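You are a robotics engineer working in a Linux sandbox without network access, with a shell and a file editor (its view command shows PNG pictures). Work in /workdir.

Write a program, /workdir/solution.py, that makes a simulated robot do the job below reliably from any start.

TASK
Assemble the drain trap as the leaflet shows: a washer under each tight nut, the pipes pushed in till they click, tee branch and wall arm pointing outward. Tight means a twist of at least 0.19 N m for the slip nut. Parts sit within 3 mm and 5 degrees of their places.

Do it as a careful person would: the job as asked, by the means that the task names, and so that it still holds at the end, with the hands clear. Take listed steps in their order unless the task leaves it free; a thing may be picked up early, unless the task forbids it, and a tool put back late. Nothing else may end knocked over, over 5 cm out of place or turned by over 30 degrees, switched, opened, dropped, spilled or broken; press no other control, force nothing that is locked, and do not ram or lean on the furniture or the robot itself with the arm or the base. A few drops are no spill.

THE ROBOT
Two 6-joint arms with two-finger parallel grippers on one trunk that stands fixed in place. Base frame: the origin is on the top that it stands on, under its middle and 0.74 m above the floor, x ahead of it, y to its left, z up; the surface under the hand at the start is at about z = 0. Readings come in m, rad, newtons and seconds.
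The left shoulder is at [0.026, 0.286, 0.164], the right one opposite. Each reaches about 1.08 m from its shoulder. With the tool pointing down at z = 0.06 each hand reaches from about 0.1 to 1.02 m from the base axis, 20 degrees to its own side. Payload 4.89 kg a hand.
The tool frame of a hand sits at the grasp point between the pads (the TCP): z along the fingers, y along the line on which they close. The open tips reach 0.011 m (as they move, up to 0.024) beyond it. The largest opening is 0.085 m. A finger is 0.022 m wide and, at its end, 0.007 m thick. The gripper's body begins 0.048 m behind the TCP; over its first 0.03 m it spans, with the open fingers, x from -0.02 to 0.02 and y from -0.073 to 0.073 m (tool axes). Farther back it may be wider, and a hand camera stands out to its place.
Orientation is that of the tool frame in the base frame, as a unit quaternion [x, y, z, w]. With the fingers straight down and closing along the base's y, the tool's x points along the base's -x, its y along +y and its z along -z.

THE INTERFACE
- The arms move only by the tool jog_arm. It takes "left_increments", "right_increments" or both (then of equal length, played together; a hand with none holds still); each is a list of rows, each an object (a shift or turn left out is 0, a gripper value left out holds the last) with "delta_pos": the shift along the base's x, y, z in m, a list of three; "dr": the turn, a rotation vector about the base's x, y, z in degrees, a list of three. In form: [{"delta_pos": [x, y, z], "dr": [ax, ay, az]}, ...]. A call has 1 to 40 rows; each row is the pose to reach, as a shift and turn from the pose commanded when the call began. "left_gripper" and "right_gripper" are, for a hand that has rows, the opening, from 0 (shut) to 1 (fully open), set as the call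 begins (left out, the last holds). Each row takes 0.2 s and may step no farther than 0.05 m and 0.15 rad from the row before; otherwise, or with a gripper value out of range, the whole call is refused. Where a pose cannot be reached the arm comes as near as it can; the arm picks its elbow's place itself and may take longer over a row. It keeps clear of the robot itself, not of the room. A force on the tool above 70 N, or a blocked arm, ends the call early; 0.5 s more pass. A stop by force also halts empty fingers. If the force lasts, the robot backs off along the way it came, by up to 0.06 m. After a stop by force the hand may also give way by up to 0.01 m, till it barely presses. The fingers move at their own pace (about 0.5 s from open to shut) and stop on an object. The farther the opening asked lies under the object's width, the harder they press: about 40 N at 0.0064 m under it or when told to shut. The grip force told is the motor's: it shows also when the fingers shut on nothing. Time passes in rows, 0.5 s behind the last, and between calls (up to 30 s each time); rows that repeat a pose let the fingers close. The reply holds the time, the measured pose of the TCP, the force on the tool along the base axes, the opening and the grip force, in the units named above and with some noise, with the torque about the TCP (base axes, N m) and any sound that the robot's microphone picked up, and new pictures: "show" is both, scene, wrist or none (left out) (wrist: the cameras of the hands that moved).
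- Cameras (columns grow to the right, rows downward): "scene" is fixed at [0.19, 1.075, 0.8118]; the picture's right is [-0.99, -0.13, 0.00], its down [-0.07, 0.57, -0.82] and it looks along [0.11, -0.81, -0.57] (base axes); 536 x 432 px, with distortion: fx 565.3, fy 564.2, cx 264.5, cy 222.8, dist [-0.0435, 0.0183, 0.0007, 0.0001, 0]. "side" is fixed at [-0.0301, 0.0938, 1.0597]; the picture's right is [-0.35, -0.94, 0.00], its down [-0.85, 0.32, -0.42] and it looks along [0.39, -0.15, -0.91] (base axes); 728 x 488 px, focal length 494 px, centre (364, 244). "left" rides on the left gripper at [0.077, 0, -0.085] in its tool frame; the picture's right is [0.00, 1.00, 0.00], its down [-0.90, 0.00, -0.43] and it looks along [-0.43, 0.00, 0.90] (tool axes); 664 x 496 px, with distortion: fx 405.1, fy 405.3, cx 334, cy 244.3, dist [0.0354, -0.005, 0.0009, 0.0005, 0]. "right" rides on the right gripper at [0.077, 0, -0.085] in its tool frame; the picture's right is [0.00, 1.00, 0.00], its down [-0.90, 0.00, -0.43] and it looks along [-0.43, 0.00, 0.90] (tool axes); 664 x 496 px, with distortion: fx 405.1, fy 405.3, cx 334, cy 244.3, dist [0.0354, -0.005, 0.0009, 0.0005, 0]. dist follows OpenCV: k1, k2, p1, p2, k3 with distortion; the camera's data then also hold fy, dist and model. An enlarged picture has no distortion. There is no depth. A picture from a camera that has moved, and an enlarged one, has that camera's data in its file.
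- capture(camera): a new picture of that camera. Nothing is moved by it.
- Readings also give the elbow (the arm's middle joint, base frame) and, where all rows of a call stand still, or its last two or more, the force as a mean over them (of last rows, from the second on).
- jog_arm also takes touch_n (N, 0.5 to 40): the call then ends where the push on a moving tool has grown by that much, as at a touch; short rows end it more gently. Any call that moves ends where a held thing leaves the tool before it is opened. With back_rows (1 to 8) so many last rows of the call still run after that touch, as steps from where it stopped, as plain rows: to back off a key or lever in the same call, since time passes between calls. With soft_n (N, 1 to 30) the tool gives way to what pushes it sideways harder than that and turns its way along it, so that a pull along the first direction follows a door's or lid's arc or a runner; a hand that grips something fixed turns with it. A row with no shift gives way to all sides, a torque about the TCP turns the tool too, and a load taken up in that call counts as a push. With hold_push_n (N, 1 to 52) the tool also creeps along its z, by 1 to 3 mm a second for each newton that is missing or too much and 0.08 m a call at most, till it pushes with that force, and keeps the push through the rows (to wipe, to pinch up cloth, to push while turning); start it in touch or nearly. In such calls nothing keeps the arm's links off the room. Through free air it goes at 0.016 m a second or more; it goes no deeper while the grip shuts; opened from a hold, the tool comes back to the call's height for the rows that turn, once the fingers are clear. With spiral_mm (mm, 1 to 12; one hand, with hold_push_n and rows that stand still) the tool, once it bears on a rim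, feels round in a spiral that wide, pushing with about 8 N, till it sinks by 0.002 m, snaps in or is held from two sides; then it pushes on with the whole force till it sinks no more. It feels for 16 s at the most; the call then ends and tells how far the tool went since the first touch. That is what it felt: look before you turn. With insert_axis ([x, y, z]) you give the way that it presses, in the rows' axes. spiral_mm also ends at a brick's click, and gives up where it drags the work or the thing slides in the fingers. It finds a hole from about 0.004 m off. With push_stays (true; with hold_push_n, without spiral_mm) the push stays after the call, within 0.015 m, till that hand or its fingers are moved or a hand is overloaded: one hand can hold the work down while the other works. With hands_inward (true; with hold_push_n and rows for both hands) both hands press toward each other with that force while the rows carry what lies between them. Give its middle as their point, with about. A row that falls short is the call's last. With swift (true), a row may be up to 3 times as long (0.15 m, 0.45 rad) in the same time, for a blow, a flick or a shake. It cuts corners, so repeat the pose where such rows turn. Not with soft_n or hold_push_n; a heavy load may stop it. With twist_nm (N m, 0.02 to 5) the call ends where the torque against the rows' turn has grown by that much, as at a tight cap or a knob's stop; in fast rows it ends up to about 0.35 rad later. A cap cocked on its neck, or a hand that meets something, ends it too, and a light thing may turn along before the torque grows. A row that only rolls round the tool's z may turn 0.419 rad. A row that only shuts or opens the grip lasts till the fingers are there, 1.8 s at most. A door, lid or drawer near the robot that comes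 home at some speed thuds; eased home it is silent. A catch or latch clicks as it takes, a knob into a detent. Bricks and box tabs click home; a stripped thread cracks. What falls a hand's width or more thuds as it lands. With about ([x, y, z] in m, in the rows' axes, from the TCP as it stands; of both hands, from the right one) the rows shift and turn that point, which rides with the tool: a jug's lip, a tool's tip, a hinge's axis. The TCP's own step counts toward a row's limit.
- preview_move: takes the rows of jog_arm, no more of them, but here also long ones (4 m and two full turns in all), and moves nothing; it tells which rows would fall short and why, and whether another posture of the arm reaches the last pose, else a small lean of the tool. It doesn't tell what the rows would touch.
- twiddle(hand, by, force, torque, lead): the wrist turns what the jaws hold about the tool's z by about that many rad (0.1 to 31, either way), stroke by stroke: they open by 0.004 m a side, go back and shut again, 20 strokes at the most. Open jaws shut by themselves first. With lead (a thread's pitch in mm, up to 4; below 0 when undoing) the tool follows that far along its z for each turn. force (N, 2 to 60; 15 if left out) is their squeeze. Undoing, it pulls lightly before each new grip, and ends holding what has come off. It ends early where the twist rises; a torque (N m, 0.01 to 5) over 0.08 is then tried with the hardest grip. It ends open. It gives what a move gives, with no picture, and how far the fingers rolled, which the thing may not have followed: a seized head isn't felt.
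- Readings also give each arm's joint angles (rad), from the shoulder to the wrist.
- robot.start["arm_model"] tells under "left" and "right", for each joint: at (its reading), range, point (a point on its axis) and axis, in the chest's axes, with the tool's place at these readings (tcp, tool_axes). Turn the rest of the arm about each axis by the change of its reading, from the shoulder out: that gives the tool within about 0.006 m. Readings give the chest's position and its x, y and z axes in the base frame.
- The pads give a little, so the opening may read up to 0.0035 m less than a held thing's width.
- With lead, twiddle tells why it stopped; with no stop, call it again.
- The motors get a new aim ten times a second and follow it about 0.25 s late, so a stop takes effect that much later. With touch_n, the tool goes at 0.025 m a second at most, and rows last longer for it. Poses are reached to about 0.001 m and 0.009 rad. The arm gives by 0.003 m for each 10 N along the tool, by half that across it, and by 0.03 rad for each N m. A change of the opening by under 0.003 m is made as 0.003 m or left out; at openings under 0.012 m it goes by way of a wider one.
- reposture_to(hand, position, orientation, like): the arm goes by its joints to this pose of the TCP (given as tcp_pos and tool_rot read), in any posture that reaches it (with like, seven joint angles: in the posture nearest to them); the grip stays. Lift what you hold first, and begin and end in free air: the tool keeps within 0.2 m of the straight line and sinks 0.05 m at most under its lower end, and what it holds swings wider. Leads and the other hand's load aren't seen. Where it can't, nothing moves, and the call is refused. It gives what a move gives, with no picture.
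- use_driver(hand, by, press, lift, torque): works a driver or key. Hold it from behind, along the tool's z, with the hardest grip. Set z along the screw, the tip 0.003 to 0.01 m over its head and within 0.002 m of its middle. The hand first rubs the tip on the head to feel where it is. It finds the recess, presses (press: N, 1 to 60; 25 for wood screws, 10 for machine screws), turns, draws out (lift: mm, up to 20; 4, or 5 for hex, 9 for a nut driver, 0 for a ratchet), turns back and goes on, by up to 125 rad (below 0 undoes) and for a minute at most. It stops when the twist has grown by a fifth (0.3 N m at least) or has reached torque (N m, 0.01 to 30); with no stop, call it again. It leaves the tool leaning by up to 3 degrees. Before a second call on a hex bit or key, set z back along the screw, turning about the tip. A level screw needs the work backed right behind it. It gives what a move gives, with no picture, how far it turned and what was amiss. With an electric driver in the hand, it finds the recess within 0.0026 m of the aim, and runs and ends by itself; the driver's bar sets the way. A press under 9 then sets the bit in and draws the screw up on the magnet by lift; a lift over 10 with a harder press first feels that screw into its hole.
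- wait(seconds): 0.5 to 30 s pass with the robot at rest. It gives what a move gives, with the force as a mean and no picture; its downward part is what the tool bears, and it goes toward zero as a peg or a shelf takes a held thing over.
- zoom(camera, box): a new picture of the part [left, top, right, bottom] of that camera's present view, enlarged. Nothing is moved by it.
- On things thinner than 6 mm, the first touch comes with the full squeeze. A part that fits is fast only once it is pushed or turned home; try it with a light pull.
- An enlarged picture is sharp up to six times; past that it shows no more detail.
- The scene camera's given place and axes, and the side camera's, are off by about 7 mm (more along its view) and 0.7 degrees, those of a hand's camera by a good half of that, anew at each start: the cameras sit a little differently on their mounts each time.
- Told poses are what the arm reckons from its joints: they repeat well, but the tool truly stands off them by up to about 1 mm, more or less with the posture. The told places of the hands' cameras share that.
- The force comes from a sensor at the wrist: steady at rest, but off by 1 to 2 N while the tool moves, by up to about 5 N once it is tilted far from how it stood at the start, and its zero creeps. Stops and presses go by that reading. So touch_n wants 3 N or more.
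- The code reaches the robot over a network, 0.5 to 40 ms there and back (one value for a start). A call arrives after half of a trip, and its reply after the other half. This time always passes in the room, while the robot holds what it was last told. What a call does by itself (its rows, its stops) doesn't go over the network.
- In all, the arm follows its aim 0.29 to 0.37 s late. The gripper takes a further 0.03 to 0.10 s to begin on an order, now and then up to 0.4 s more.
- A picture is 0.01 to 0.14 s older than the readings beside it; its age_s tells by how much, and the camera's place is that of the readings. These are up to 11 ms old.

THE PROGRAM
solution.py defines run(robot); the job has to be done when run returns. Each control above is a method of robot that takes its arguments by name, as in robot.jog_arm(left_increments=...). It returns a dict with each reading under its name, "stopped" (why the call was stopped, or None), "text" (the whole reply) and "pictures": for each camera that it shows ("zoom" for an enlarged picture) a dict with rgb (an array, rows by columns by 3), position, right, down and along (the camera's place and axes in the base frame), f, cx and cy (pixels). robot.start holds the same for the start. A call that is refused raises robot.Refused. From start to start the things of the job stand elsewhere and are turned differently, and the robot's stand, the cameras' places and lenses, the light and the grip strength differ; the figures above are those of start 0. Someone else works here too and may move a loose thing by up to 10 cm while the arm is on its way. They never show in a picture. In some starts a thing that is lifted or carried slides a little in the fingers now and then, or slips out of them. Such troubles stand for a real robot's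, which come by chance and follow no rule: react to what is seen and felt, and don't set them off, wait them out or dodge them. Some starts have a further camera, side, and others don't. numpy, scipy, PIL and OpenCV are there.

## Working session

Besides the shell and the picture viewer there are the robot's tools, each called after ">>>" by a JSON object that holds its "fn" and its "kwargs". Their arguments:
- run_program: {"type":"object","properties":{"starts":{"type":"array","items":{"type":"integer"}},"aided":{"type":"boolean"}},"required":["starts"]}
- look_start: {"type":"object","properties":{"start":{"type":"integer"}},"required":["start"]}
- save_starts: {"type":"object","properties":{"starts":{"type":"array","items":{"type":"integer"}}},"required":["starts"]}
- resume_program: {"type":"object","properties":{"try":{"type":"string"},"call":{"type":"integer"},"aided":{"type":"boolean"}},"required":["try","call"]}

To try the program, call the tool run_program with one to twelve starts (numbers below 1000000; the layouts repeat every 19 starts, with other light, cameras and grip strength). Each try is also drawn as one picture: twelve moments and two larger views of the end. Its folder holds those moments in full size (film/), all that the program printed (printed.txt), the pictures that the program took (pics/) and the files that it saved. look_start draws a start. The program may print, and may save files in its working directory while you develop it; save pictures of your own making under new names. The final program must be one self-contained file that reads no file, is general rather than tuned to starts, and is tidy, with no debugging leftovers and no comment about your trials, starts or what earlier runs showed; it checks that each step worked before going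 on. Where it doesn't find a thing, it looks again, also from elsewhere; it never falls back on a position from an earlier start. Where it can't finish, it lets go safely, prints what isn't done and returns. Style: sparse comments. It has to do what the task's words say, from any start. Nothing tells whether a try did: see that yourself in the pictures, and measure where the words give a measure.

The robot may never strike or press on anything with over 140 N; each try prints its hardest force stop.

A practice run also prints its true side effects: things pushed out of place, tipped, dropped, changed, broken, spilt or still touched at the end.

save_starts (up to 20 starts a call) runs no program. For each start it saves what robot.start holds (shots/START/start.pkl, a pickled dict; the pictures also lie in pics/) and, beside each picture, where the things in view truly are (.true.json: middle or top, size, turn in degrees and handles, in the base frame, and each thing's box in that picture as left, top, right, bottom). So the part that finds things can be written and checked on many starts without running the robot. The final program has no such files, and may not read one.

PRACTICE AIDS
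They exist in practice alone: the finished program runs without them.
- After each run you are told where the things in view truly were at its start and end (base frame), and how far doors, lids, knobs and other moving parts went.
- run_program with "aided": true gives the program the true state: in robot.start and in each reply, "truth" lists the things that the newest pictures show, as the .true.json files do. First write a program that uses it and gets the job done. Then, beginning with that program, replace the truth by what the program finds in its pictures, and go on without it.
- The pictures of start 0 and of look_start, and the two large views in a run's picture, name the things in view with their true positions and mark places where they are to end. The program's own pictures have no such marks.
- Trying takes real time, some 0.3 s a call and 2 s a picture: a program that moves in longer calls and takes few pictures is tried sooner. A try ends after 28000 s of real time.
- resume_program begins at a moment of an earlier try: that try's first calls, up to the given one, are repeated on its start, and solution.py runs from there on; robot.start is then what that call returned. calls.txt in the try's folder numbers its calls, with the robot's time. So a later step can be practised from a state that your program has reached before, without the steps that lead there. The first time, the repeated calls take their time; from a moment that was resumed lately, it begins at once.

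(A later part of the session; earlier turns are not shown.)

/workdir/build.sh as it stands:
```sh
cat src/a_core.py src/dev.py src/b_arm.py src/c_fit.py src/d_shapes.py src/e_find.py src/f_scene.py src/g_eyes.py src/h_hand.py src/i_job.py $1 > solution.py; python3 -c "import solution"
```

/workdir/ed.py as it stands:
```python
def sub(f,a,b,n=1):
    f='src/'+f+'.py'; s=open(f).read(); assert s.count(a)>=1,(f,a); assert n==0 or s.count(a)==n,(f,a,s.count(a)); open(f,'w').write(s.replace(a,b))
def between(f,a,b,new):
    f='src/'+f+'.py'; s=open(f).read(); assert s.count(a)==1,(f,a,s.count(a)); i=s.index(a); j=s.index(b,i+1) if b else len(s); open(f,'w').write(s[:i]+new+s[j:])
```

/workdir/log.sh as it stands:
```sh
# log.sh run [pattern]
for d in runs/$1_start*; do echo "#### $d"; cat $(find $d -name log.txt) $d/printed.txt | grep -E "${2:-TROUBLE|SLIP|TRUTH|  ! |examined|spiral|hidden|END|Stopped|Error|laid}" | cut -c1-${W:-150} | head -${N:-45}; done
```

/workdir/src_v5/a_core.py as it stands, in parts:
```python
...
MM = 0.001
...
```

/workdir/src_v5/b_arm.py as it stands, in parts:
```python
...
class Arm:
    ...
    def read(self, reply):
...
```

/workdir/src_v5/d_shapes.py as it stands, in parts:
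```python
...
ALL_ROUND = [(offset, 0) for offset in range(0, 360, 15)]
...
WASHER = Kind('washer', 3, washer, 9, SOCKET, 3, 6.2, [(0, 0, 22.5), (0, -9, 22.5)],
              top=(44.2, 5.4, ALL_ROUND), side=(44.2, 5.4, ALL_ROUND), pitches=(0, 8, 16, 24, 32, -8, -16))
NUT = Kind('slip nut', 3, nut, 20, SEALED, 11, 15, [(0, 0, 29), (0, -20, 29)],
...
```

>>> {"fn": "run_program", "kwargs": {"starts": [100,101,102,103]}}

```text
start 100: the program ran to its end; ended at 724 s after 398 calls; force stops 0; side effects: none; picture: runs/030_start100/film.png
truly, at the start (base frame, m): clamped trap bend middle [0.309, -0.004, 0.059], turned -91.0 degrees; slip washer middle [0.231, 0.331, 0.009], turned -94.0 degrees; slip washer middle [0.226, 0.259, 0.009], turned -94.0 degrees; slip washer middle [0.221, 0.188, 0.009], turned -94.0 degrees; slip nut middle [0.236, -0.244, 0.014], turned -92.0 degrees; slip nut middle [0.233, -0.323, 0.014], turned -92.0 degrees; baffle tee middle [0.321, 0.286, 0.059], turned -94.0 degrees; wall arm middle [0.327, -0.315, 0.059], turned -92.0 degrees; slip nut middle [0.23, -0.402, 0.014], turned -92.0 degrees; tailpiece middle [0.314, 0.183, 0.047], turned -94.0 degrees; drain trap leaflet middle [0.523, -0.295, 0.133], turned -88.0 degrees; blue work t-shirt middle [0.527, 0.098, 0.04], its own corners (two of the hem, then the upper outer ends) [[0.41, 0.108, 0.002], [0.538, 0.117, 0.002], [0.426, -0.006, 0.002], [0.454, 0.169, 0.001]], the middle of its top edge [0.661, 0.074, 0.005], 13% lying open; folded work t-shirt middle [0.529, -0.671, 0.037], turned -89.0 degrees; folded work t-shirt middle [0.546, -0.666, 0.017], turned -91.0 degrees; shirt board middle [0.535, -0.667, 0.004], turned -90.0 degrees; slip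 washer tray middle [0.274, 0.256, 0.015], turned -94.0 degrees
truly, at the end (base frame, m): clamped trap bend middle [0.307, -0.003, 0.059], turned -91.0 degrees; slip washer middle [0.308, 0.044, 0.206], turned -168.0 degrees; slip washer middle [0.307, -0.048, 0.12], turned -113.0 degrees; slip washer middle [0.308, 0.044, 0.12], turned -94.0 degrees; slip nut middle [0.308, 0.043, 0.117], turned -88.0 degrees; slip nut middle [0.307, -0.049, 0.117], turned -105.0 degrees; baffle tee middle [0.308, 0.057, 0.149], turned -91.0 degrees; wall arm middle [0.306, -0.106, 0.149], turned -91.0 degrees; slip nut middle [0.308, 0.043, 0.203], turned -106.0 degrees; tailpiece middle [0.308, 0.043, 0.223], turned -94.0 degrees; slip washer tray middle [0.274, 0.256, 0.015], turned -94.0 degrees; blue work t-shirt middle [0.527, 0.098, 0.04], its own corners (two of the hem, then the upper outer ends) [[0.41, 0.108, 0.002], [0.538, 0.117, 0.002], [0.426, -0.006, 0.002], [0.454, 0.169, 0.001]], the middle of its top edge [0.661, 0.074, 0.005], 13% lying open; grinding chamber leaflet middle [0.629, -0.115, 0.813], turned -90.0 degrees

start 101: the program ran to its end; ended at 669 s after 371 calls; force stops 0; side effects: none; picture: runs/030_start101/film.png
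truly, at the start (base frame, m): clamped trap bend middle [0.212, -0.051, 0.059], turned 94.0 degrees; slip washer middle [0.25, 0.291, 0.009], turned -90.0 degrees; slip washer middle [0.25, 0.219, 0.009], turned -90.0 degrees; slip washer middle [0.251, 0.147, 0.009], turned -90.0 degrees; slip nut middle [0.234, -0.249, 0.014], turned -92.0 degrees; slip nut middle [0.232, -0.328, 0.014], turned -92.0 degrees; baffle tee middle [0.343, 0.253, 0.059], turned -90.0 degrees; wall arm middle [0.326, -0.319, 0.059], turned -92.0 degrees; slip nut middle [0.23, -0.407, 0.014], turned -92.0 degrees; tailpiece middle [0.344, 0.15, 0.047], turned -90.0 degrees; drain trap leaflet middle [0.516, -0.32, 0.133], turned -96.0 degrees; blue work t-shirt middle [0.527, 0.049, 0.04], its own corners (two of the hem, then the upper outer ends) [[0.41, 0.059, 0.002], [0.538, 0.067, 0.002], [0.427, -0.055, 0.002], [0.454, 0.119, 0.001]], the middle of its top edge [0.661, 0.025, 0.005], 13% lying open; slip nut tray middle [0.276, -0.329, 0.038], turned -92.0 degrees; folded work t-shirt middle [0.529, -0.721, 0.037], turned -89.0 degrees; folded work t-shirt middle [0.546, -0.716, 0.017], turned -91.0 degrees; shirt board middle [0.535, -0.717, 0.004], turned -90.0 degrees
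truly, at the end (base frame, m): clamped trap bend middle [0.21, -0.05, 0.059], turned 93.0 degrees; slip washer middle [0.213, -0.096, 0.206], turned -130.0 degrees; slip washer middle [0.207, -0.004, 0.12], turned -110.0 degrees; slip washer middle [0.213, -0.097, 0.12], turned -90.0 degrees; slip nut middle [0.213, -0.096, 0.117], turned -85.0 degrees; slip nut middle [0.207, -0.005, 0.117], turned -106.0 degrees; baffle tee middle [0.214, -0.11, 0.149], turned 94.0 degrees; wall arm middle [0.204, 0.053, 0.149], turned 93.0 degrees; slip nut middle [0.213, -0.096, 0.203], turned -106.0 degrees; tailpiece middle [0.213, -0.096, 0.223], turned -83.0 degrees; slip washer tray middle [0.298, 0.219, 0.015], turned -90.0 degrees; blue work t-shirt middle [0.527, 0.049, 0.04], its own corners (two of the hem, then the upper outer ends) [[0.41, 0.059, 0.002], [0.538, 0.067, 0.002], [0.427, -0.055, 0.002], [0.454, 0.119, 0.001]], the middle of its top edge [0.661, 0.025, 0.005], 13% lying open; grinding chamber leaflet middle [0.629, -0.165, 0.813], turned -90.0 degrees

start 102: the program ran to its end; ended at 805 s after 418 calls; force stops 0; side effects: none; picture: runs/030_start102/film.png
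truly, at the start (base frame, m): clamped trap bend middle [0.186, -0.02, 0.059], turned 49.0 degrees; slip washer middle [0.242, 0.322, 0.009], turned -90.0 degrees; slip washer middle [0.242, 0.25, 0.009], turned -90.0 degrees; slip washer middle [0.242, 0.178, 0.009], turned -90.0 degrees; slip nut middle [0.23, -0.236, 0.014], turned -98.0 degrees; slip nut middle [0.22, -0.314, 0.014], turned -98.0 degrees; baffle tee middle [0.335, 0.284, 0.059], turned -90.0 degrees; wall arm middle [0.314, -0.315, 0.059], turned -98.0 degrees; slip nut middle [0.209, -0.392, 0.014], turned -98.0 degrees; tailpiece middle [0.335, 0.18, 0.047], turned -90.0 degrees; drain trap leaflet middle [0.512, -0.293, 0.133], turned -93.0 degrees; blue work t-shirt middle [0.527, 0.099, 0.04], its own corners (two of the hem, then the upper outer ends) [[0.41, 0.109, 0.002], [0.538, 0.117, 0.002], [0.426, -0.005, 0.002], [0.454, 0.169, 0.001]], the middle of its top edge [0.661, 0.075, 0.005], 13% lying open; folded work t-shirt middle [0.529, -0.671, 0.037], turned -89.0 degrees; slip washer tray middle [0.29, 0.25, 0.015], turned -90.0 degrees; folded work t-shirt middle [0.546, -0.666, 0.017], turned -91.0 degrees; shirt board middle [0.535, -0.667, 0.004], turned -90.0 degrees
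truly, at the end (base frame, m): clamped trap bend middle [0.185, -0.019, 0.059], turned 49.0 degrees; slip washer middle [0.155, -0.054, 0.206], turned -165.0 degrees; slip washer middle [0.215, 0.015, 0.12], turned -97.0 degrees; slip washer middle [0.155, -0.054, 0.12], turned -80.0 degrees; slip nut middle [0.155, -0.054, 0.117], turned -92.0 degrees; slip nut middle [0.215, 0.015, 0.117], turned -172.0 degrees; baffle tee middle [0.146, -0.064, 0.149], turned 49.0 degrees; wall arm middle [0.254, 0.058, 0.149], turned 48.0 degrees; slip nut middle [0.155, -0.054, 0.203], turned -4.0 degrees; tailpiece middle [0.155, -0.054, 0.223], turned -78.0 degrees; slip washer tray middle [0.29, 0.25, 0.015], turned -90.0 degrees; blue work t-shirt middle [0.527, 0.099, 0.04], its own corners (two of the hem, then the upper outer ends) [[0.41, 0.109, 0.002], [0.538, 0.117, 0.002], [0.426, -0.005, 0.002], [0.454, 0.169, 0.001]], the middle of its top edge [0.661, 0.075, 0.005], 13% lying open; grinding chamber leaflet middle [0.629, -0.115, 0.813], turned -90.0 degrees

start 103: the program ran to its end; ended at 693 s after 350 calls; force stops 0; side effects: none; picture: runs/030_start103/film.png
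truly, at the start (base frame, m): clamped trap bend middle [0.218, -0.031, 0.059], turned -140.0 degrees; slip washer middle [0.217, 0.327, 0.009], turned -81.0 degrees; slip washer middle [0.229, 0.255, 0.009], turned -81.0 degrees; slip washer middle [0.241, 0.184, 0.009], turned -81.0 degrees; slip nut middle [0.259, -0.239, 0.014], turned -94.0 degrees; slip nut middle [0.253, -0.317, 0.014], turned -94.0 degrees; baffle tee middle [0.315, 0.304, 0.059], turned -81.0 degrees; wall arm middle [0.348, -0.312, 0.059], turned -94.0 degrees; slip nut middle [0.247, -0.396, 0.014], turned -94.0 degrees; tailpiece middle [0.332, 0.202, 0.047], turned -81.0 degrees; drain trap leaflet middle [0.542, -0.262, 0.133], turned -92.0 degrees; blue work t-shirt middle [0.527, 0.098, 0.04], its own corners (two of the hem, then the upper outer ends) [[0.41, 0.108, 0.002], [0.538, 0.117, 0.002], [0.426, -0.006, 0.002], [0.454, 0.169, 0.001]], the middle of its top edge [0.661, 0.074, 0.005], 13% lying open; folded work t-shirt middle [0.529, -0.671, 0.037], turned -89.0 degrees; folded work t-shirt middle [0.546, -0.666, 0.017], turned -91.0 degrees; slip washer tray middle [0.277, 0.263, 0.015], turned -81.0 degrees; shirt board middle [0.535, -0.667, 0.004], turned -90.0 degrees
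truly, at the end (base frame, m): clamped trap bend middle [0.216, -0.029, 0.059], turned -141.0 degrees; slip washer middle [0.253, 0.0, 0.206], turned -120.0 degrees; slip washer middle [0.181, -0.058, 0.12], turned -97.0 degrees; slip washer middle [0.252, 0.0, 0.12], turned -103.0 degrees; slip nut middle [0.252, 0.0, 0.117], turned -90.0 degrees; slip nut middle [0.252, 0.0, 0.203], turned -92.0 degrees; baffle tee middle [0.263, 0.009, 0.149], turned -141.0 degrees; wall arm middle [0.135, -0.094, 0.149], turned -141.0 degrees; slip nut middle [0.181, -0.057, 0.117], turned -90.0 degrees; tailpiece middle [0.252, 0.0, 0.223], turned -83.0 degrees; slip washer tray middle [0.277, 0.263, 0.015], turned -81.0 degrees; blue work t-shirt middle [0.527, 0.098, 0.04], its own corners (two of the hem, then the upper outer ends) [[0.41, 0.108, 0.002], [0.538, 0.117, 0.002], [0.426, -0.006, 0.002], [0.454, 0.169, 0.001]], the middle of its top edge [0.661, 0.074, 0.005], 13% lying open; grinding chamber leaflet middle [0.629, -0.115, 0.813], turned -90.0 degrees
```

```bash
cd /workdir && N=30 bash log.sh 030 "TROUBLE|  ! t[0-9]* [^s]|examined|spiral|hidden|END|Stopped|Error|laid|shoved"
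```

```text
#### runs/030_start100
  ! t500 None | stopped in row 3 (left hand): the held thing left the tool; the commanded pose is now the measured one [231.3 331.2  33.3] y-30.1 l[ 7
TROUBLE t501 the fingers have missed the washer
TROUBLE t511 the washer is not to be found
  examined washer [226.  315.1  13.6] y-0.0 t1.2 s0.81
END 0 t724 real 501
#### runs/030_start101
END 0 t669 real 476
#### runs/030_start102
TROUBLE t550 the fingers have missed the washer
TROUBLE t560 the washer is not to be found
  examined washer [231.1 308.6  15.5] y-0.0 t0.8 s0.93
END 0 t805 real 549
#### runs/030_start103
END 0 t693 real 468
```

View /workdir/runs/030_start102/film.png

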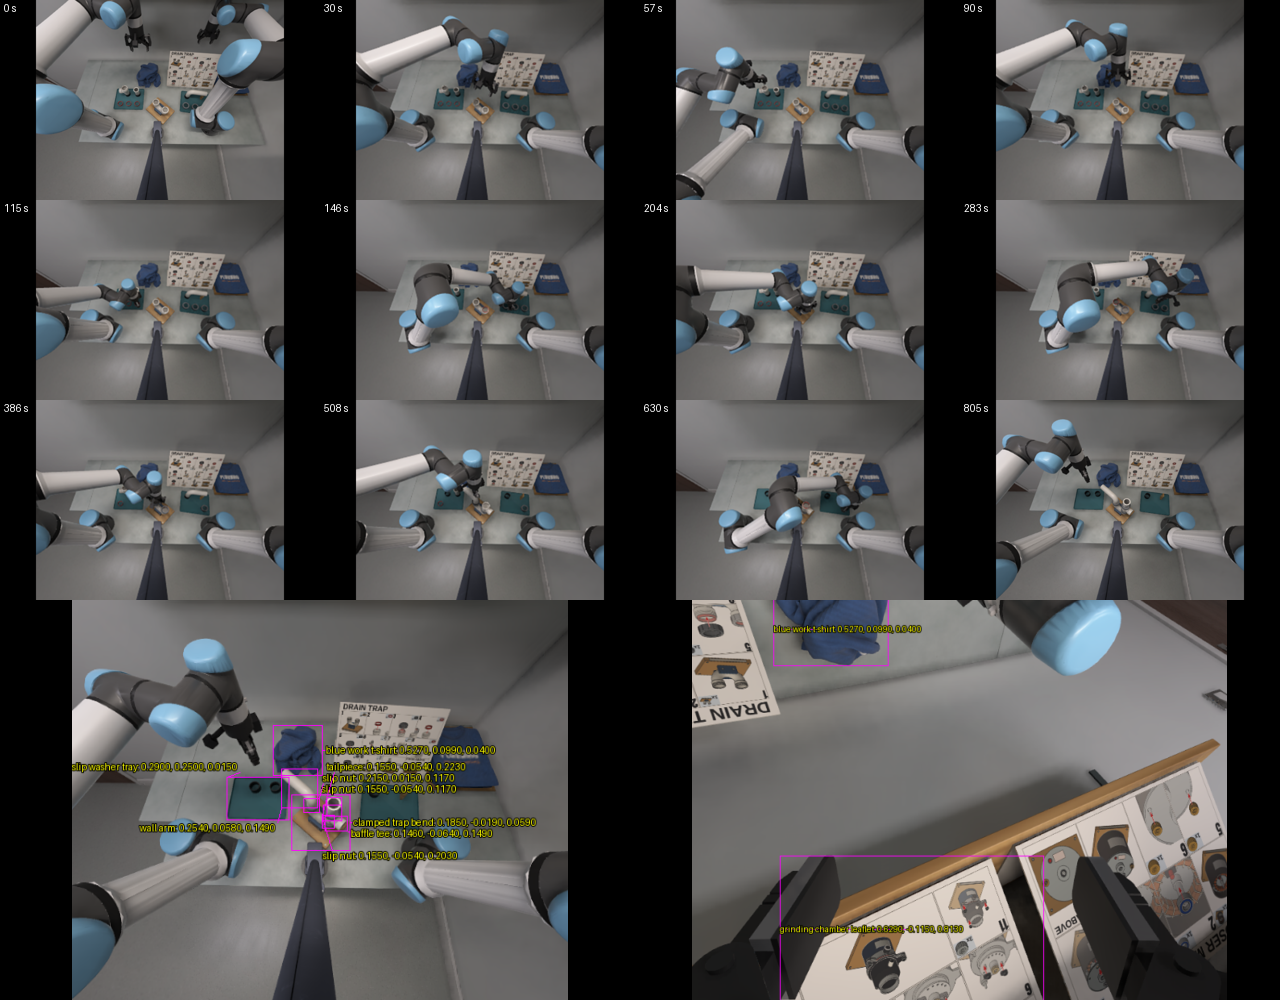

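```bash
cd /workdir && for s in 100 102; do grep -A14 "== washer on the tee" runs/030_start$s/log.txt | cut -c1-200; grep -E "^   washer" runs/030_start$s/log.txt; done
```

```text
== washer on the tee t485 real 338
take washer [231.7 330.1 161.8] y-30.2 l[ 7.8 13.6] part [231.9 330.6  14.3] y-0.0 t0.0 s0.96
take washer [231.3 331.3  33.6] y-30.2 l[ 7.8 13.6] part [232.1 330.5  14.2] y-0.0 t0.0 s0.97
  ! t500 None | stopped in row 3 (left hand): the held thing left the tool; the commanded pose is now the measured one [231.3 331.2  33.3] y-30.1 l[ 7.9 14.2]
 closed [231.3 331.2  33.3] y-30.1 l[ 7.9 14.2] 32.9 [-0.2  0.4  3.5] 0.1
TROUBLE t501 the fingers have missed the washer
  no [231.6 329.9  33. ] y30.0 l[-8.  13.9] cost 4.1 left hand would fall short: row 9 (row 9: the arm would meet the robot's body; short by 0.078 m and 0.0 rad; no clear posture reaches the last pose
  no [233.9 332.   33.4] y45.0 l[-17.  17.] cost 5.0 left hand would fall short: row 8, 9, 10 (row 8: the arm would meet the robot's body; short by 0.005 m and 0.017 rad; no clear posture reaches the 
take washer [232.1 327.6 160.5] y-90.2 l[23.9 -0.1] part [227.8 322.7  14.3] y-0.0 t0.0 s0.29
TROUBLE t511 the washer is not to be found
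  glance washer 1 [232.1 330.2  14.1] y-0.0 t0.0 s0.95 -> [225.7 315.4  15.4] y-107.8 t1.7 s0.94
  examined washer [226.  315.1  13.6] y-0.0 t1.2 s0.81
  no [225.4 314.6  32.5] y15.2 l[-3.  15.3] cost 9.9 left hand would fall short: row 5 (row 5: the arm would meet the robot's body; short by 0.057 m and 0.0 rad; no clear posture reaches the last pose
take washer [227.7 315.6 154.3] y15.4 l[-5.2 22.9] part [225.7 315.5  14.4] y0.0 t0.5 s0.86
take washer [228.2 316.3  33.9] y15.0 l[-6.3 23.6] part [225.6 315.3  14.5] y0.0 t0.4 s0.94
   washer [222.  186.4  13.7] y-0.0 t0.0 s0.96 0.88
   washer [227.  258.4  14.1] y-0.0 t0.0 s0.94 0.89
   washer [232.1 330.2  14.1] y-0.0 t0.0 s0.95 0.69
== washer on the tee t533 real 376
take washer [242.  320.4 161.9] y-59.7 l[13.8  7.9] part [242.2 321.1  14.6] y-0.0 t0.0 s0.89
take washer [242.2 321.8  33.8] y-59.7 l[13.8  7.9] part [242.5 321.   14.2] y0.0 t0.0 s0.97
 closed [242.3 321.8  33.8] y-59.7 l[13.7  8.4] 31.9 [ 0.1 -0.2  1.3] 0.0
TROUBLE t550 the fingers have missed the washer
take washer [241.5 320.  160.5] y14.7 l[-3.9 15.7] part [238.4 315.7  14.1] y-0.0 t0.0 s0.02
TROUBLE t560 the washer is not to be found
  glance washer 1 [241.9 320.3  13.9] y-0.0 t0.0 s0.93 -> [230.7 308.6  14.4] y24.4 t8.3 s0.93
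  examined washer [231.1 308.6  15.5] y-0.0 t0.8 s0.93
take washer [230.2 308.2 153.4] y0.3 l[ 1.  15.5] part [231.2 308.7  14.7] y-0.0 t0.6 s0.91
take washer [230.7 308.6  33.7] y0.2 l[-0.1 16.6] part [231.1 308.5  14.6] y-0.0 t0.5 s0.92
 closed [230.7 308.5  33.7] y-0.3 l[ 0.1 16.6] 42.9 [0.1 0.1 0.9] 35.9
 seat [ 184.5 -105.9  254.5] y-60.0 l[14.2  8. ] [155.4 -55.3 204.9] y-0.0 t0.0 s0.96 change [-0.7  1.1  0.2]
 held [ 185.4 -107.4  235.5] y-59.7 t0.9 s0.87 change [-1.2 -0.  -0.4]
 held [154.8 -55.2 228.3] y-59.7 t0.9 s0.93 change [0.1 0.  0.3]
   washer [242.2 248.2  14.6] y-0.0 t0.0 s0.92 0.89
   washer [242.5 176.3  14.7] y-0.0 t0.0 s0.96 0.84
   washer [241.9 320.3  13.9] y-0.0 t0.0 s0.93 0.64
```

```bash
cd /workdir && python3 - <<'EOF'
import glob,re,numpy as np
for f in sorted(glob.glob('runs/0[23]*_start*/log.txt')):
    L=open(f).read().split('\n'); last=None
    for i,l in enumerate(L):
        if l.startswith('take'): last=l
        if l.startswith(' closed') and last and ('washer' in last or 'nut' in last):
            v=re.findall(r'\[([^\]]*)\]',l); lean=np.hypot(*map(float,v[1].split())); z=float(v[0].split()[2])
            pz=float(re.findall(r'\[([^\]]*)\]',last)[2].split()[2]); w=l.split(']')[2].split()[0]
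            if lean>3: print(f[5:-8],last.split()[1],'lean %.0f dz %.1f partz %.1f'%(lean,z-pz,pz),w,'MISS' if 'missed' in L[i+1] else '')
EOF
grep -n "class Grip" -A22 src_v3/h_hand.py
```

```text
028_start3 washer lean 11 dz 18.1 partz 126.5 42.8 
028_start3 slip lean 19 dz 28.6 partz 7.2 56.9 
028_start8 washer lean 8 dz 18.5 partz 13.8 43.5 
028_start8 washer lean 16 dz 19.1 partz 13.8 43.5 
028_start8 washer lean 17 dz 19.3 partz 14.2 44.0 
029_start10 washer lean 8 dz 18.4 partz 13.7 43.9 
029_start10 washer lean 16 dz 19.5 partz 13.8 43.9 
029_start10 washer lean 16 dz 19.9 partz 13.9 43.9 
029_start10 washer lean 10 dz 17.7 partz 212.2 43.9 
029_start14 washer lean 24 dz 19.8 partz 29.0 42.8 
029_start14 slip lean 7 dz 26.5 partz 15.8 55.199999999999996 
029_start14 slip lean 25 dz 10.9 partz 34.4 55.199999999999996 
029_start16 washer lean 8 dz 18.5 partz 13.2 43.9 
029_start16 washer lean 8 dz 18.2 partz 13.4 43.7 
029_start16 slip lean 33 dz 24.0 partz 16.6 56.9 
029_start3 washer lean 8 dz 18.0 partz 14.1 44.5 
029_start3 washer lean 16 dz 19.1 partz 14.3 43.9 
029_start3 slip lean 4 dz 5.9 partz 24.1 55.300000000000004 
030_start100 washer lean 8 dz 18.3 partz 14.1 43.1 
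030_start100 washer lean 16 dz 19.1 partz 14.2 32.9 MISS
030_start100 washer lean 24 dz 19.3 partz 14.5 42.8 
030_start101 washer lean 8 dz 18.1 partz 14.5 44.0 
030_start102 washer lean 8 dz 18.0 partz 14.0 44.0 
030_start102 washer lean 16 dz 19.6 partz 14.2 31.9 MISS
030_start102 washer lean 17 dz 19.1 partz 14.6 42.9 
030_start103 washer lean 8 dz 18.2 partz 14.7 43.6 
030_start103 washer lean 16 dz 19.4 partz 14.9 42.9 
9:class Grip:
10-    """A way to hold a part: the hand is turned round its axis by offset and pitched against it (degrees).
11-    Past 45 degrees it takes the part from the side, past 90 from below."""
12-
13-    def __init__(self, kind, offset, pitch=0):
14-        self.sideways, self.inverted = 45 < abs(pitch) <= 90, abs(pitch) > 90
15-        self.width, bite = np.array((kind.side if self.sideways else kind.top)[:2]) * MM
16-        c, s = np.cos(np.radians(pitch)), abs(np.sin(np.radians(pitch)))
17-        crossing = vec(-7 * MM * np.sign(pitch) * c, 0, tip_reach(self.width) - 10 * MM * s * s)
18-        depth = bite - (11 - 7 * abs(c) + 10 * s * abs(c)) * s * MM
19-        pose = Pose.pitched(-(kind.length - depth if self.inverted else depth) * UP, offset, pitch)
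20-        self.held = Thing(kind.free, np.zeros(3)).within(pose.moved(-pose.R @ crossing))
21-        self.play = min(bite / 3, 4 * MM)
22-
23-    def on(self, part, near_yaw=0.0):
24-        return holding(self.held, part, near_yaw)
25-
26-
27-def grips_for(part):
28-    """The grips that suit a part as it lies, with their costs."""
29-    kind, pitches = part.kind, []
30-    if part.tilt < 70:
31-        pitches += [(pitch, kind.top, abs(pitch) / (8 if pitch > 0 else 4)) for pitch in kind.pitches]
```

```bash
cd /workdir && cat > e5.py <<'EOF'
from ed import *
sub('h_hand','''    depth = bite - (11 - 7 * abs(c) + 10 * s * abs(c)) * s * MM
''','''    bite += 6.5 * MM * min(s, 0.28)
    depth = bite - (11 - 7 * abs(c) + 10 * s * abs(c)) * s * MM
''')
sub('d_shapes','top=(44.2, 5.4, ALL_ROUND), side=(44.2, 5.4, ALL_ROUND)','top=(44.2, 5.8, ALL_ROUND), side=(44.2, 13, ALL_ROUND)')
EOF
python3 e5.py && sed -i 's/^SEED, ODDS = .*/SEED, ODDS = 4, (0.5, 1, 0, 0, 0)/' x5.py && bash build.sh x5.py
```

```text
(no output)
```

>>> {"fn": "run_program", "kwargs": {"starts": [5,7,1,12], "aided": true}}

```text
start 5: the program ran to its end; ended at 1307 s after 678 calls; force stops 0; side effects: none; picture: runs/031_start5/film.png
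truly, at the start (base frame, m): clamped trap bend middle [0.309, -0.004, 0.059], turned -91.0 degrees; slip washer middle [0.231, 0.331, 0.009], turned -94.0 degrees; slip washer middle [0.226, 0.259, 0.009], turned -94.0 degrees; slip washer middle [0.221, 0.188, 0.009], turned -94.0 degrees; slip nut middle [0.236, -0.244, 0.014], turned -92.0 degrees; slip nut middle [0.233, -0.323, 0.014], turned -92.0 degrees; baffle tee middle [0.321, 0.286, 0.059], turned -94.0 degrees; wall arm middle [0.327, -0.315, 0.059], turned -92.0 degrees; slip nut middle [0.23, -0.402, 0.014], turned -92.0 degrees; tailpiece middle [0.314, 0.183, 0.047], turned -94.0 degrees; drain trap leaflet middle [0.523, -0.295, 0.133], turned -88.0 degrees; blue work t-shirt middle [0.527, 0.098, 0.04], its own corners (two of the hem, then the upper outer ends) [[0.41, 0.108, 0.002], [0.538, 0.117, 0.002], [0.426, -0.006, 0.002], [0.454, 0.169, 0.001]], the middle of its top edge [0.661, 0.074, 0.005], 13% lying open; slip nut tray middle [0.277, -0.325, 0.038], turned -92.0 degrees; slip washer tray middle [0.274, 0.256, 0.015], turned -94.0 degrees
truly, at the end (base frame, m): clamped trap bend middle [0.307, -0.003, 0.059], turned -90.0 degrees; slip washer middle [0.307, 0.043, 0.206], turned -115.0 degrees; slip washer middle [0.306, -0.05, 0.12], turned -113.0 degrees; slip washer middle [0.307, 0.042, 0.12], turned -94.0 degrees; slip nut middle [0.307, 0.043, 0.117], turned 90.0 degrees; slip nut middle [0.307, -0.049, 0.117], turned -106.0 degrees; baffle tee middle [0.307, 0.056, 0.149], turned -91.0 degrees; wall arm middle [0.306, -0.107, 0.149], turned -90.0 degrees; slip nut middle [0.307, 0.043, 0.203], turned -31.0 degrees; tailpiece middle [0.307, 0.043, 0.223], turned -94.0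 degrees; slip washer tray middle [0.274, 0.256, 0.015], turned -94.0 degrees; blue work t-shirt middle [0.527, 0.098, 0.039], its own corners (two of the hem, then the upper outer ends) [[0.409, 0.108, 0.002], [0.538, 0.117, 0.002], [0.426, -0.008, 0.002], [0.454, 0.169, 0.001]], the middle of its top edge [0.661, 0.074, 0.006], 13% lying open; grinding chamber leaflet middle [0.629, -0.115, 0.813], turned -90.0 degrees

start 7: the program ran to its end; ended at 749 s after 400 calls; force stops 0; side effects: none; picture: runs/031_start7/film.png
truly, at the start (base frame, m): clamped trap bend middle [0.186, -0.021, 0.059], turned 49.0 degrees; slip washer middle [0.242, 0.322, 0.009], turned -90.0 degrees; slip washer middle [0.242, 0.25, 0.009], turned -90.0 degrees; slip washer middle [0.242, 0.178, 0.009], turned -90.0 degrees; slip nut middle [0.23, -0.236, 0.014], turned -98.0 degrees; slip nut middle [0.219, -0.314, 0.014], turned -98.0 degrees; baffle tee middle [0.335, 0.284, 0.059], turned -90.0 degrees; wall arm middle [0.314, -0.315, 0.059], turned -98.0 degrees; slip nut middle [0.209, -0.392, 0.014], turned -98.0 degrees; tailpiece middle [0.335, 0.18, 0.047], turned -90.0 degrees; drain trap leaflet middle [0.512, -0.293, 0.133], turned -93.0 degrees; blue work t-shirt middle [0.527, 0.098, 0.04], its own corners (two of the hem, then the upper outer ends) [[0.41, 0.108, 0.002], [0.538, 0.117, 0.002], [0.426, -0.006, 0.002], [0.454, 0.169, 0.001]], the middle of its top edge [0.661, 0.074, 0.005], 13% lying open; slip washer tray middle [0.29, 0.25, 0.015], turned -90.0 degrees
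truly, at the end (base frame, m): clamped trap bend middle [0.184, -0.019, 0.059], turned 49.0 degrees; slip washer middle [0.154, -0.053, 0.206], turned -90.0 degrees; slip washer middle [0.215, 0.016, 0.12], turned -130.0 degrees; slip washer middle [0.154, -0.053, 0.12], turned -106.0 degrees; slip nut middle [0.154, -0.053, 0.117], turned -91.0 degrees; slip nut middle [0.215, 0.016, 0.117], turned 162.0 degrees; baffle tee middle [0.145, -0.063, 0.149], turned 49.0 degrees; wall arm middle [0.253, 0.059, 0.149], turned 49.0 degrees; slip nut middle [0.154, -0.053, 0.203], turned -40.0 degrees; tailpiece middle [0.154, -0.053, 0.223], turned -78.0 degrees; slip washer tray middle [0.29, 0.25, 0.015], turned -90.0 degrees; blue work t-shirt middle [0.527, 0.098, 0.04], its own corners (two of the hem, then the upper outer ends) [[0.41, 0.108, 0.002], [0.538, 0.117, 0.002], [0.426, -0.006, 0.002], [0.454, 0.169, 0.001]], the middle of its top edge [0.661, 0.074, 0.005], 13% lying open; grinding chamber leaflet middle [0.629, -0.115, 0.813], turned -90.0 degrees

start 1: the program ran to its end; ended at 821 s after 438 calls; force stops 0; side effects: none; picture: runs/031_start1/film.png
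truly, at the start (base frame, m): clamped trap bend middle [0.304, -0.002, 0.059], turned 84.0 degrees; slip washer middle [0.225, 0.329, 0.009], turned -92.0 degrees; slip washer middle [0.222, 0.257, 0.009], turned -92.0 degrees; slip washer middle [0.22, 0.185, 0.009], turned -92.0 degrees; slip nut middle [0.214, -0.226, 0.014], turned -77.0 degrees; slip nut middle [0.231, -0.303, 0.014], turned -77.0 degrees; baffle tee middle [0.316, 0.288, 0.059], turned -92.0 degrees; wall arm middle [0.32, -0.271, 0.059], turned -77.0 degrees; slip nut middle [0.248, -0.38, 0.014], turned -77.0 degrees; tailpiece middle [0.313, 0.184, 0.047], turned -92.0 degrees; drain trap leaflet middle [0.52, -0.297, 0.133], turned -92.0 degrees; blue work t-shirt middle [0.527, 0.099, 0.04], its own corners (two of the hem, then the upper outer ends) [[0.41, 0.109, 0.002], [0.538, 0.117, 0.002], [0.426, -0.005, 0.002], [0.454, 0.169, 0.001]], the middle of its top edge [0.661, 0.075, 0.005], 13% lying open; folded work t-shirt middle [0.529, -0.671, 0.037], turned -89.0 degrees; folded work t-shirt middle [0.546, -0.666, 0.017], turned -91.0 degrees; slip washer tray middle [0.27, 0.256, 0.015], turned -92.0 degrees; disposer motor leaflet middle [0.629, 0.345, 0.813], turned -90.0 degrees
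truly, at the end (base frame, m): clamped trap bend middle [0.302, -0.001, 0.059], turned 84.0 degrees; slip washer middle [0.298, -0.047, 0.206], turned -132.0 degrees; slip washer middle [0.308, 0.045, 0.12], turned -139.0 degrees; slip washer middle [0.297, -0.047, 0.12], turned -92.0 degrees; slip nut middle [0.297, -0.047, 0.117], turned -71.0 degrees; slip nut middle [0.297, -0.047, 0.203], turned -70.0 degrees; baffle tee middle [0.296, -0.06, 0.149], turned 84.0 degrees; wall arm middle [0.314, 0.102, 0.149], turned 84.0 degrees; slip nut middle [0.308, 0.044, 0.117], turned -89.0 degrees; tailpiece middle [0.297, -0.047, 0.223], turned -91.0 degrees; slip washer tray middle [0.27, 0.256, 0.015], turned -92.0 degrees; blue work t-shirt middle [0.527, 0.099, 0.04], its own corners (two of the hem, then the upper outer ends) [[0.41, 0.109, 0.002], [0.538, 0.117, 0.002], [0.426, -0.005, 0.002], [0.454, 0.169, 0.001]], the middle of its top edge [0.661, 0.075, 0.005], 13% lying open; grinding chamber leaflet middle [0.629, -0.115, 0.813], turned -90.0 degrees

start 12: the program ran to its end; ended at 1358 s after 723 calls; force stops 0; side effects: none; picture: runs/031_start12/film.png
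truly, at the start (base frame, m): clamped trap bend middle [0.172, -0.064, 0.059], turned 61.0 degrees; slip washer middle [0.181, 0.276, 0.009], turned -91.0 degrees; slip washer middle [0.179, 0.204, 0.009], turned -91.0 degrees; slip washer middle [0.178, 0.132, 0.009], turned -91.0 degrees; slip nut middle [0.191, -0.275, 0.014], turned -84.0 degrees; slip nut middle [0.199, -0.354, 0.014], turned -84.0 degrees; baffle tee middle [0.273, 0.236, 0.059], turned -91.0 degrees; wall arm middle [0.291, -0.332, 0.059], turned -84.0 degrees; slip nut middle [0.208, -0.432, 0.014], turned -84.0 degrees; tailpiece middle [0.271, 0.132, 0.047], turned -91.0 degrees; blue work t-shirt middle [0.477, 0.049, 0.04], its own corners (two of the hem, then the upper outer ends) [[0.36, 0.059, 0.002], [0.488, 0.067, 0.002], [0.377, -0.055, 0.002], [0.404, 0.119, 0.001]], the middle of its top edge [0.611, 0.025, 0.005], 13% lying open; folded work t-shirt middle [0.479, -0.721, 0.037], turned -89.0 degrees; folded work t-shirt middle [0.496, -0.716, 0.017], turned -91.0 degrees; shirt board middle [0.485, -0.717, 0.004], turned -90.0 degrees; drain trap leaflet middle [0.493, -0.334, 0.133], turned -93.0 degrees; slip washer tray middle [0.227, 0.203, 0.015], turned -91.0 degrees
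truly, at the end (base frame, m): clamped trap bend middle [0.171, -0.062, 0.059], turned 61.0 degrees; slip washer middle [0.149, -0.102, 0.206], turned -111.0 degrees; slip washer middle [0.194, -0.022, 0.12], turned -111.0 degrees; slip washer middle [0.149, -0.102, 0.12], turned -91.0 degrees; slip nut middle [0.149, -0.102, 0.117], turned -80.0 degrees; slip nut middle [0.194, -0.022, 0.117], turned -41.0 degrees; baffle tee middle [0.142, -0.114, 0.149], turned 60.0 degrees; wall arm middle [0.221, 0.029, 0.149], turned 62.0 degrees; slip nut middle [0.149, -0.102, 0.203], turned -97.0 degrees; tailpiece middle [0.149, -0.102, 0.223], turned -82.0 degrees; slip washer tray middle [0.227, 0.203, 0.015], turned -91.0 degrees; grinding chamber leaflet middle [0.579, -0.165, 0.813], turned -90.0 degrees; blue work t-shirt middle [0.477, 0.049, 0.04], its own corners (two of the hem, then the upper outer ends) [[0.36, 0.059, 0.002], [0.488, 0.067, 0.002], [0.377, -0.055, 0.002], [0.404, 0.119, 0.001]], the middle of its top edge [0.611, 0.025, 0.005], 13% lying open
```

```bash
cd /workdir && N=50 W=130 bash log.sh 031 "TROUBLE|SLIP|TRUTH|examined|spiral|hidden|END|Stopped|Error|laid|shoved"
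```

```text
#### runs/031_start1
TROUBLE t251 the washer is not to be found
  examined washer [201.6 206.5  14.5] y25.2 t0.7 s0.87
TRUTH washer 3/3 real 15 []
SLIP slip nut [ 248.5 -381.3  165.6] y-29.7 l[ 0. -0.]
TROUBLE t330 the arm was stopped on its way
  examined slip nut [309.3  42.4 111.8] y51.4 t15.6 s0.35
  examined slip nut [ 247.  -382.    24.7] y0.0 t0.7 s0.65
TRUTH slip nut 3/3 real 34 []
hidden tailpiece
END 0 t821 real 514
#### runs/031_start12
SLIP slip nut [ 217.  -124.9  175.4] y-72.0 l[7.2 2.3]
TROUBLE t300 the arm was stopped on its way
  examined slip nut [184.9 -80.1  49.7] y153.7 t89.7 s0.23
  examined slip nut [ 268.9 -133.2   -0.5] y180.0 t179.0 s0.53
  examined slip nut [ 543.3 -325.    34.9] y13.3 t75.8 s0.13
TRUTH slip nut 3/3 real 97 []
 laid [181.7 142.2  38.7] y-110.1 l[ 45.1 -16.3] [190.1 165.3  29.4] y-70.2 t108.4 s0.00 stopped in row 14 (left hand): the force 
 shoved [201.7 196.7  70.9] y-110.2 l[ 0. -0.] [179.3 135.4  72.3] y-110.2 l[0.1 0.1] None
TROUBLE t490 the slip nut is not to be found
  examined slip nut [195.2 186.1   5.1] y-180.0 t179.6 s0.81
TRUTH slip nut 3/3 real 32 []
 laid [183.1 207.   39.3] y-149.9 l[ 24.2 -41.4] [206.1 220.4  32.6] y-56.0 t92.2 s0.00 stopped in row 13 (left hand): the force o
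TROUBLE t569 the slip nut is not to be found
  examined slip nut [185.9 215.5  35. ] y-129.3 t89.1 s0.64
TRUTH slip nut 3/3 real 16 []
 laid [175.8 202.9  37.7] y-149.9 l[ 24.2 -41.7] [187.8 209.9  38.5] y30.7 t41.9 s0.00 stopped in row 13 (left hand): the force on
TROUBLE t636 the slip nut is not to be found
  examined slip nut [171.2 201.8   5.1] y-149.6 t179.7 s0.78
TRUTH slip nut 3/3 real 17 []
 laid [183.5 207.2  36.3] y-150.1 l[ 24.  -41.6] [206.2 220.3  30.1] y29.4 t92.0 s0.00 stopped in row 15 (left hand): the force on
TROUBLE t706 the slip nut is not to be found
  examined slip nut [186.  210.7  35.4] y-153.0 t89.4 s0.65
TRUTH slip nut 3/3 real 16 []
TROUBLE t736 the slip nut is not to be found
  examined slip nut [203.8 221.   36.5] y-102.7 t90.2 s0.60
TRUTH slip nut 3/3 real 16 [((196, 214, 33), 4)]
 laid [174.4 201.8  40.9] y-149.9 l[ 24.3 -41.6] [195.2 213.9  41.8] y30.2 t62.1 s0.00 stopped in row 11 (left hand): the force on
 shoved [219.4 227.7  75.1] y-150.3 l[  7.4 -13. ] [163.1 195.8  76.4] y-150.6 l[  7.5 -12.9] None
TROUBLE t817 the slip nut is not to be found
  examined slip nut [168.  199.4  25. ] y-143.6 t0.9 s0.81
TRUTH slip nut 3/3 real 16 []
hidden tailpiece
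TROUBLE t1138 the slip nut is not to be found
  examined slip nut [ 163.7 -442.5   67.5] y-173.3 t76.0 s0.25
  examined slip nut [ 241.6 -354.9   24.2] y0.0 t0.8 s0.75
TRUTH slip nut 3/3 real 40 []
END 0 t1358 real 873
#### runs/031_start5
SLIP slip nut [336.4  -8.7 172.1] y-60.1 l[-0.4 -0.2]
TROUBLE t158 the arm was stopped on its way
  examined slip nut [396.5  62.   13.4] y-0.0 t150.8 s0.63
TRUTH slip nut 3/3 real 29 []
 shoved [395.2  60.8  41.6] y-170.0 l[  2.6 -14.8] [383.  124.4  70. ] y-169.9 l[  2.1 -14.7] None
TROUBLE t219 the slip nut is not to be found
  examined slip nut [396.9  62.   13.4] y10.2 t151.4 s0.66
TRUTH slip nut 3/3 real 26 []
TROUBLE t266 the fingers cannot get round the slip nut
 shoved [407.2  65.2  41.6] y30.0 l[-7.5 13. ] [375.4 121.4  42.9] y29.8 l[-7.5 13.1] None
TROUBLE t296 the slip nut is not to be found
  examined slip nut [370.2  93.8  14.6] y77.2 t147.6 s0.72
TRUTH slip nut 3/3 real 33 []
 laid [ 233.9 -244.2   36.2] y-189.9 l[-10.6 -59.3] [ 260.3 -248.9   34.6] y45.8 t79.6 s0.00 stopped in row 14 (left hand): the fo
 shoved [ 286.8 -253.5   70.7] y-190.0 l[ -2.6 -14.8] [ 223.1 -242.5   71.3] y-189.7 l[ -2.3 -14.5] None
TROUBLE t413 the slip nut is not to be found
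  examined slip nut [ 287.  -257.7   18.7] y-180.0 t147.4 s0.70
TRUTH slip nut 3/3 real 23 []
 laid [ 239.7 -245.3   36. ] y-189.9 l[-10.5 -59.2] [ 266.5 -250.    31.9] y101.9 t96.1 s0.00 stopped in row 14 (left hand): the f
 shoved [ 283.  -252.9   65.9] y-189.9 l[ -7.2 -41.4] [ 218.6 -242.    67.4] y-190.0 l[ -7.3 -41.5] None
TROUBLE t498 the slip nut is not to be found
  examined slip nut [ 214.7 -247.1   24.5] y0.0 t0.7 s0.74
TRUTH slip nut 3/3 real 16 []
SLIP slip nut [345.   -3.  257.8] y-50.1 l[-0.1  0. ]
TROUBLE t944 the arm was stopped on its way
  examined slip nut [308.   41.4 187.3] y-51.4 t16.2 s0.34
  examined slip nut [459.3  25.2  18. ] y154.3 t149.2 s0.68
TRUTH slip nut 3/3 real 42 []
 shoved [454.9  27.8  46.9] y-70.0 l[0. 0.] [394.2   5.6  48.2] y-70.2 l[ 0. -0.] None
TROUBLE t1022 the slip nut is not to be found
  examined slip nut [428.1  13.3   8.4] y-12.3 t162.7 s0.63
TRUTH slip nut 3/3 real 29 []
 laid [225.  193.   41.3] y50.1 l[ 29.4 -24.9] [240.5 211.5  31.6] y125.8 t93.9 s0.00 stopped in row 14 (left hand): the force on 
 shoved [261.8 236.7  71.8] y-130.2 l[ 0. -0.] [220.2 187.7  72.9] y-130.5 l[ 0.2 -0.1] None
TROUBLE t1124 the slip nut is not to be found
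  examined slip nut [207.6 174.1  25.5] y0.0 t0.8 s0.61
TRUTH slip nut 3/3 real 15 []
END 0 t1307 real 929
#### runs/031_start7
SLIP slip nut [ 194.8 -191.   240.3] y-79.1 l[0.2 0. ]
TROUBLE t539 the arm was stopped on its way
  examined slip nut [155.3 -55.3 209.4] y-0.0 t14.8 s0.37
  examined slip nut [ 195.1 -234.1   29.2] y-0.1 t10.2 s0.74
TRUTH slip nut 3/3 real 46 []
END 0 t749 real 490
```

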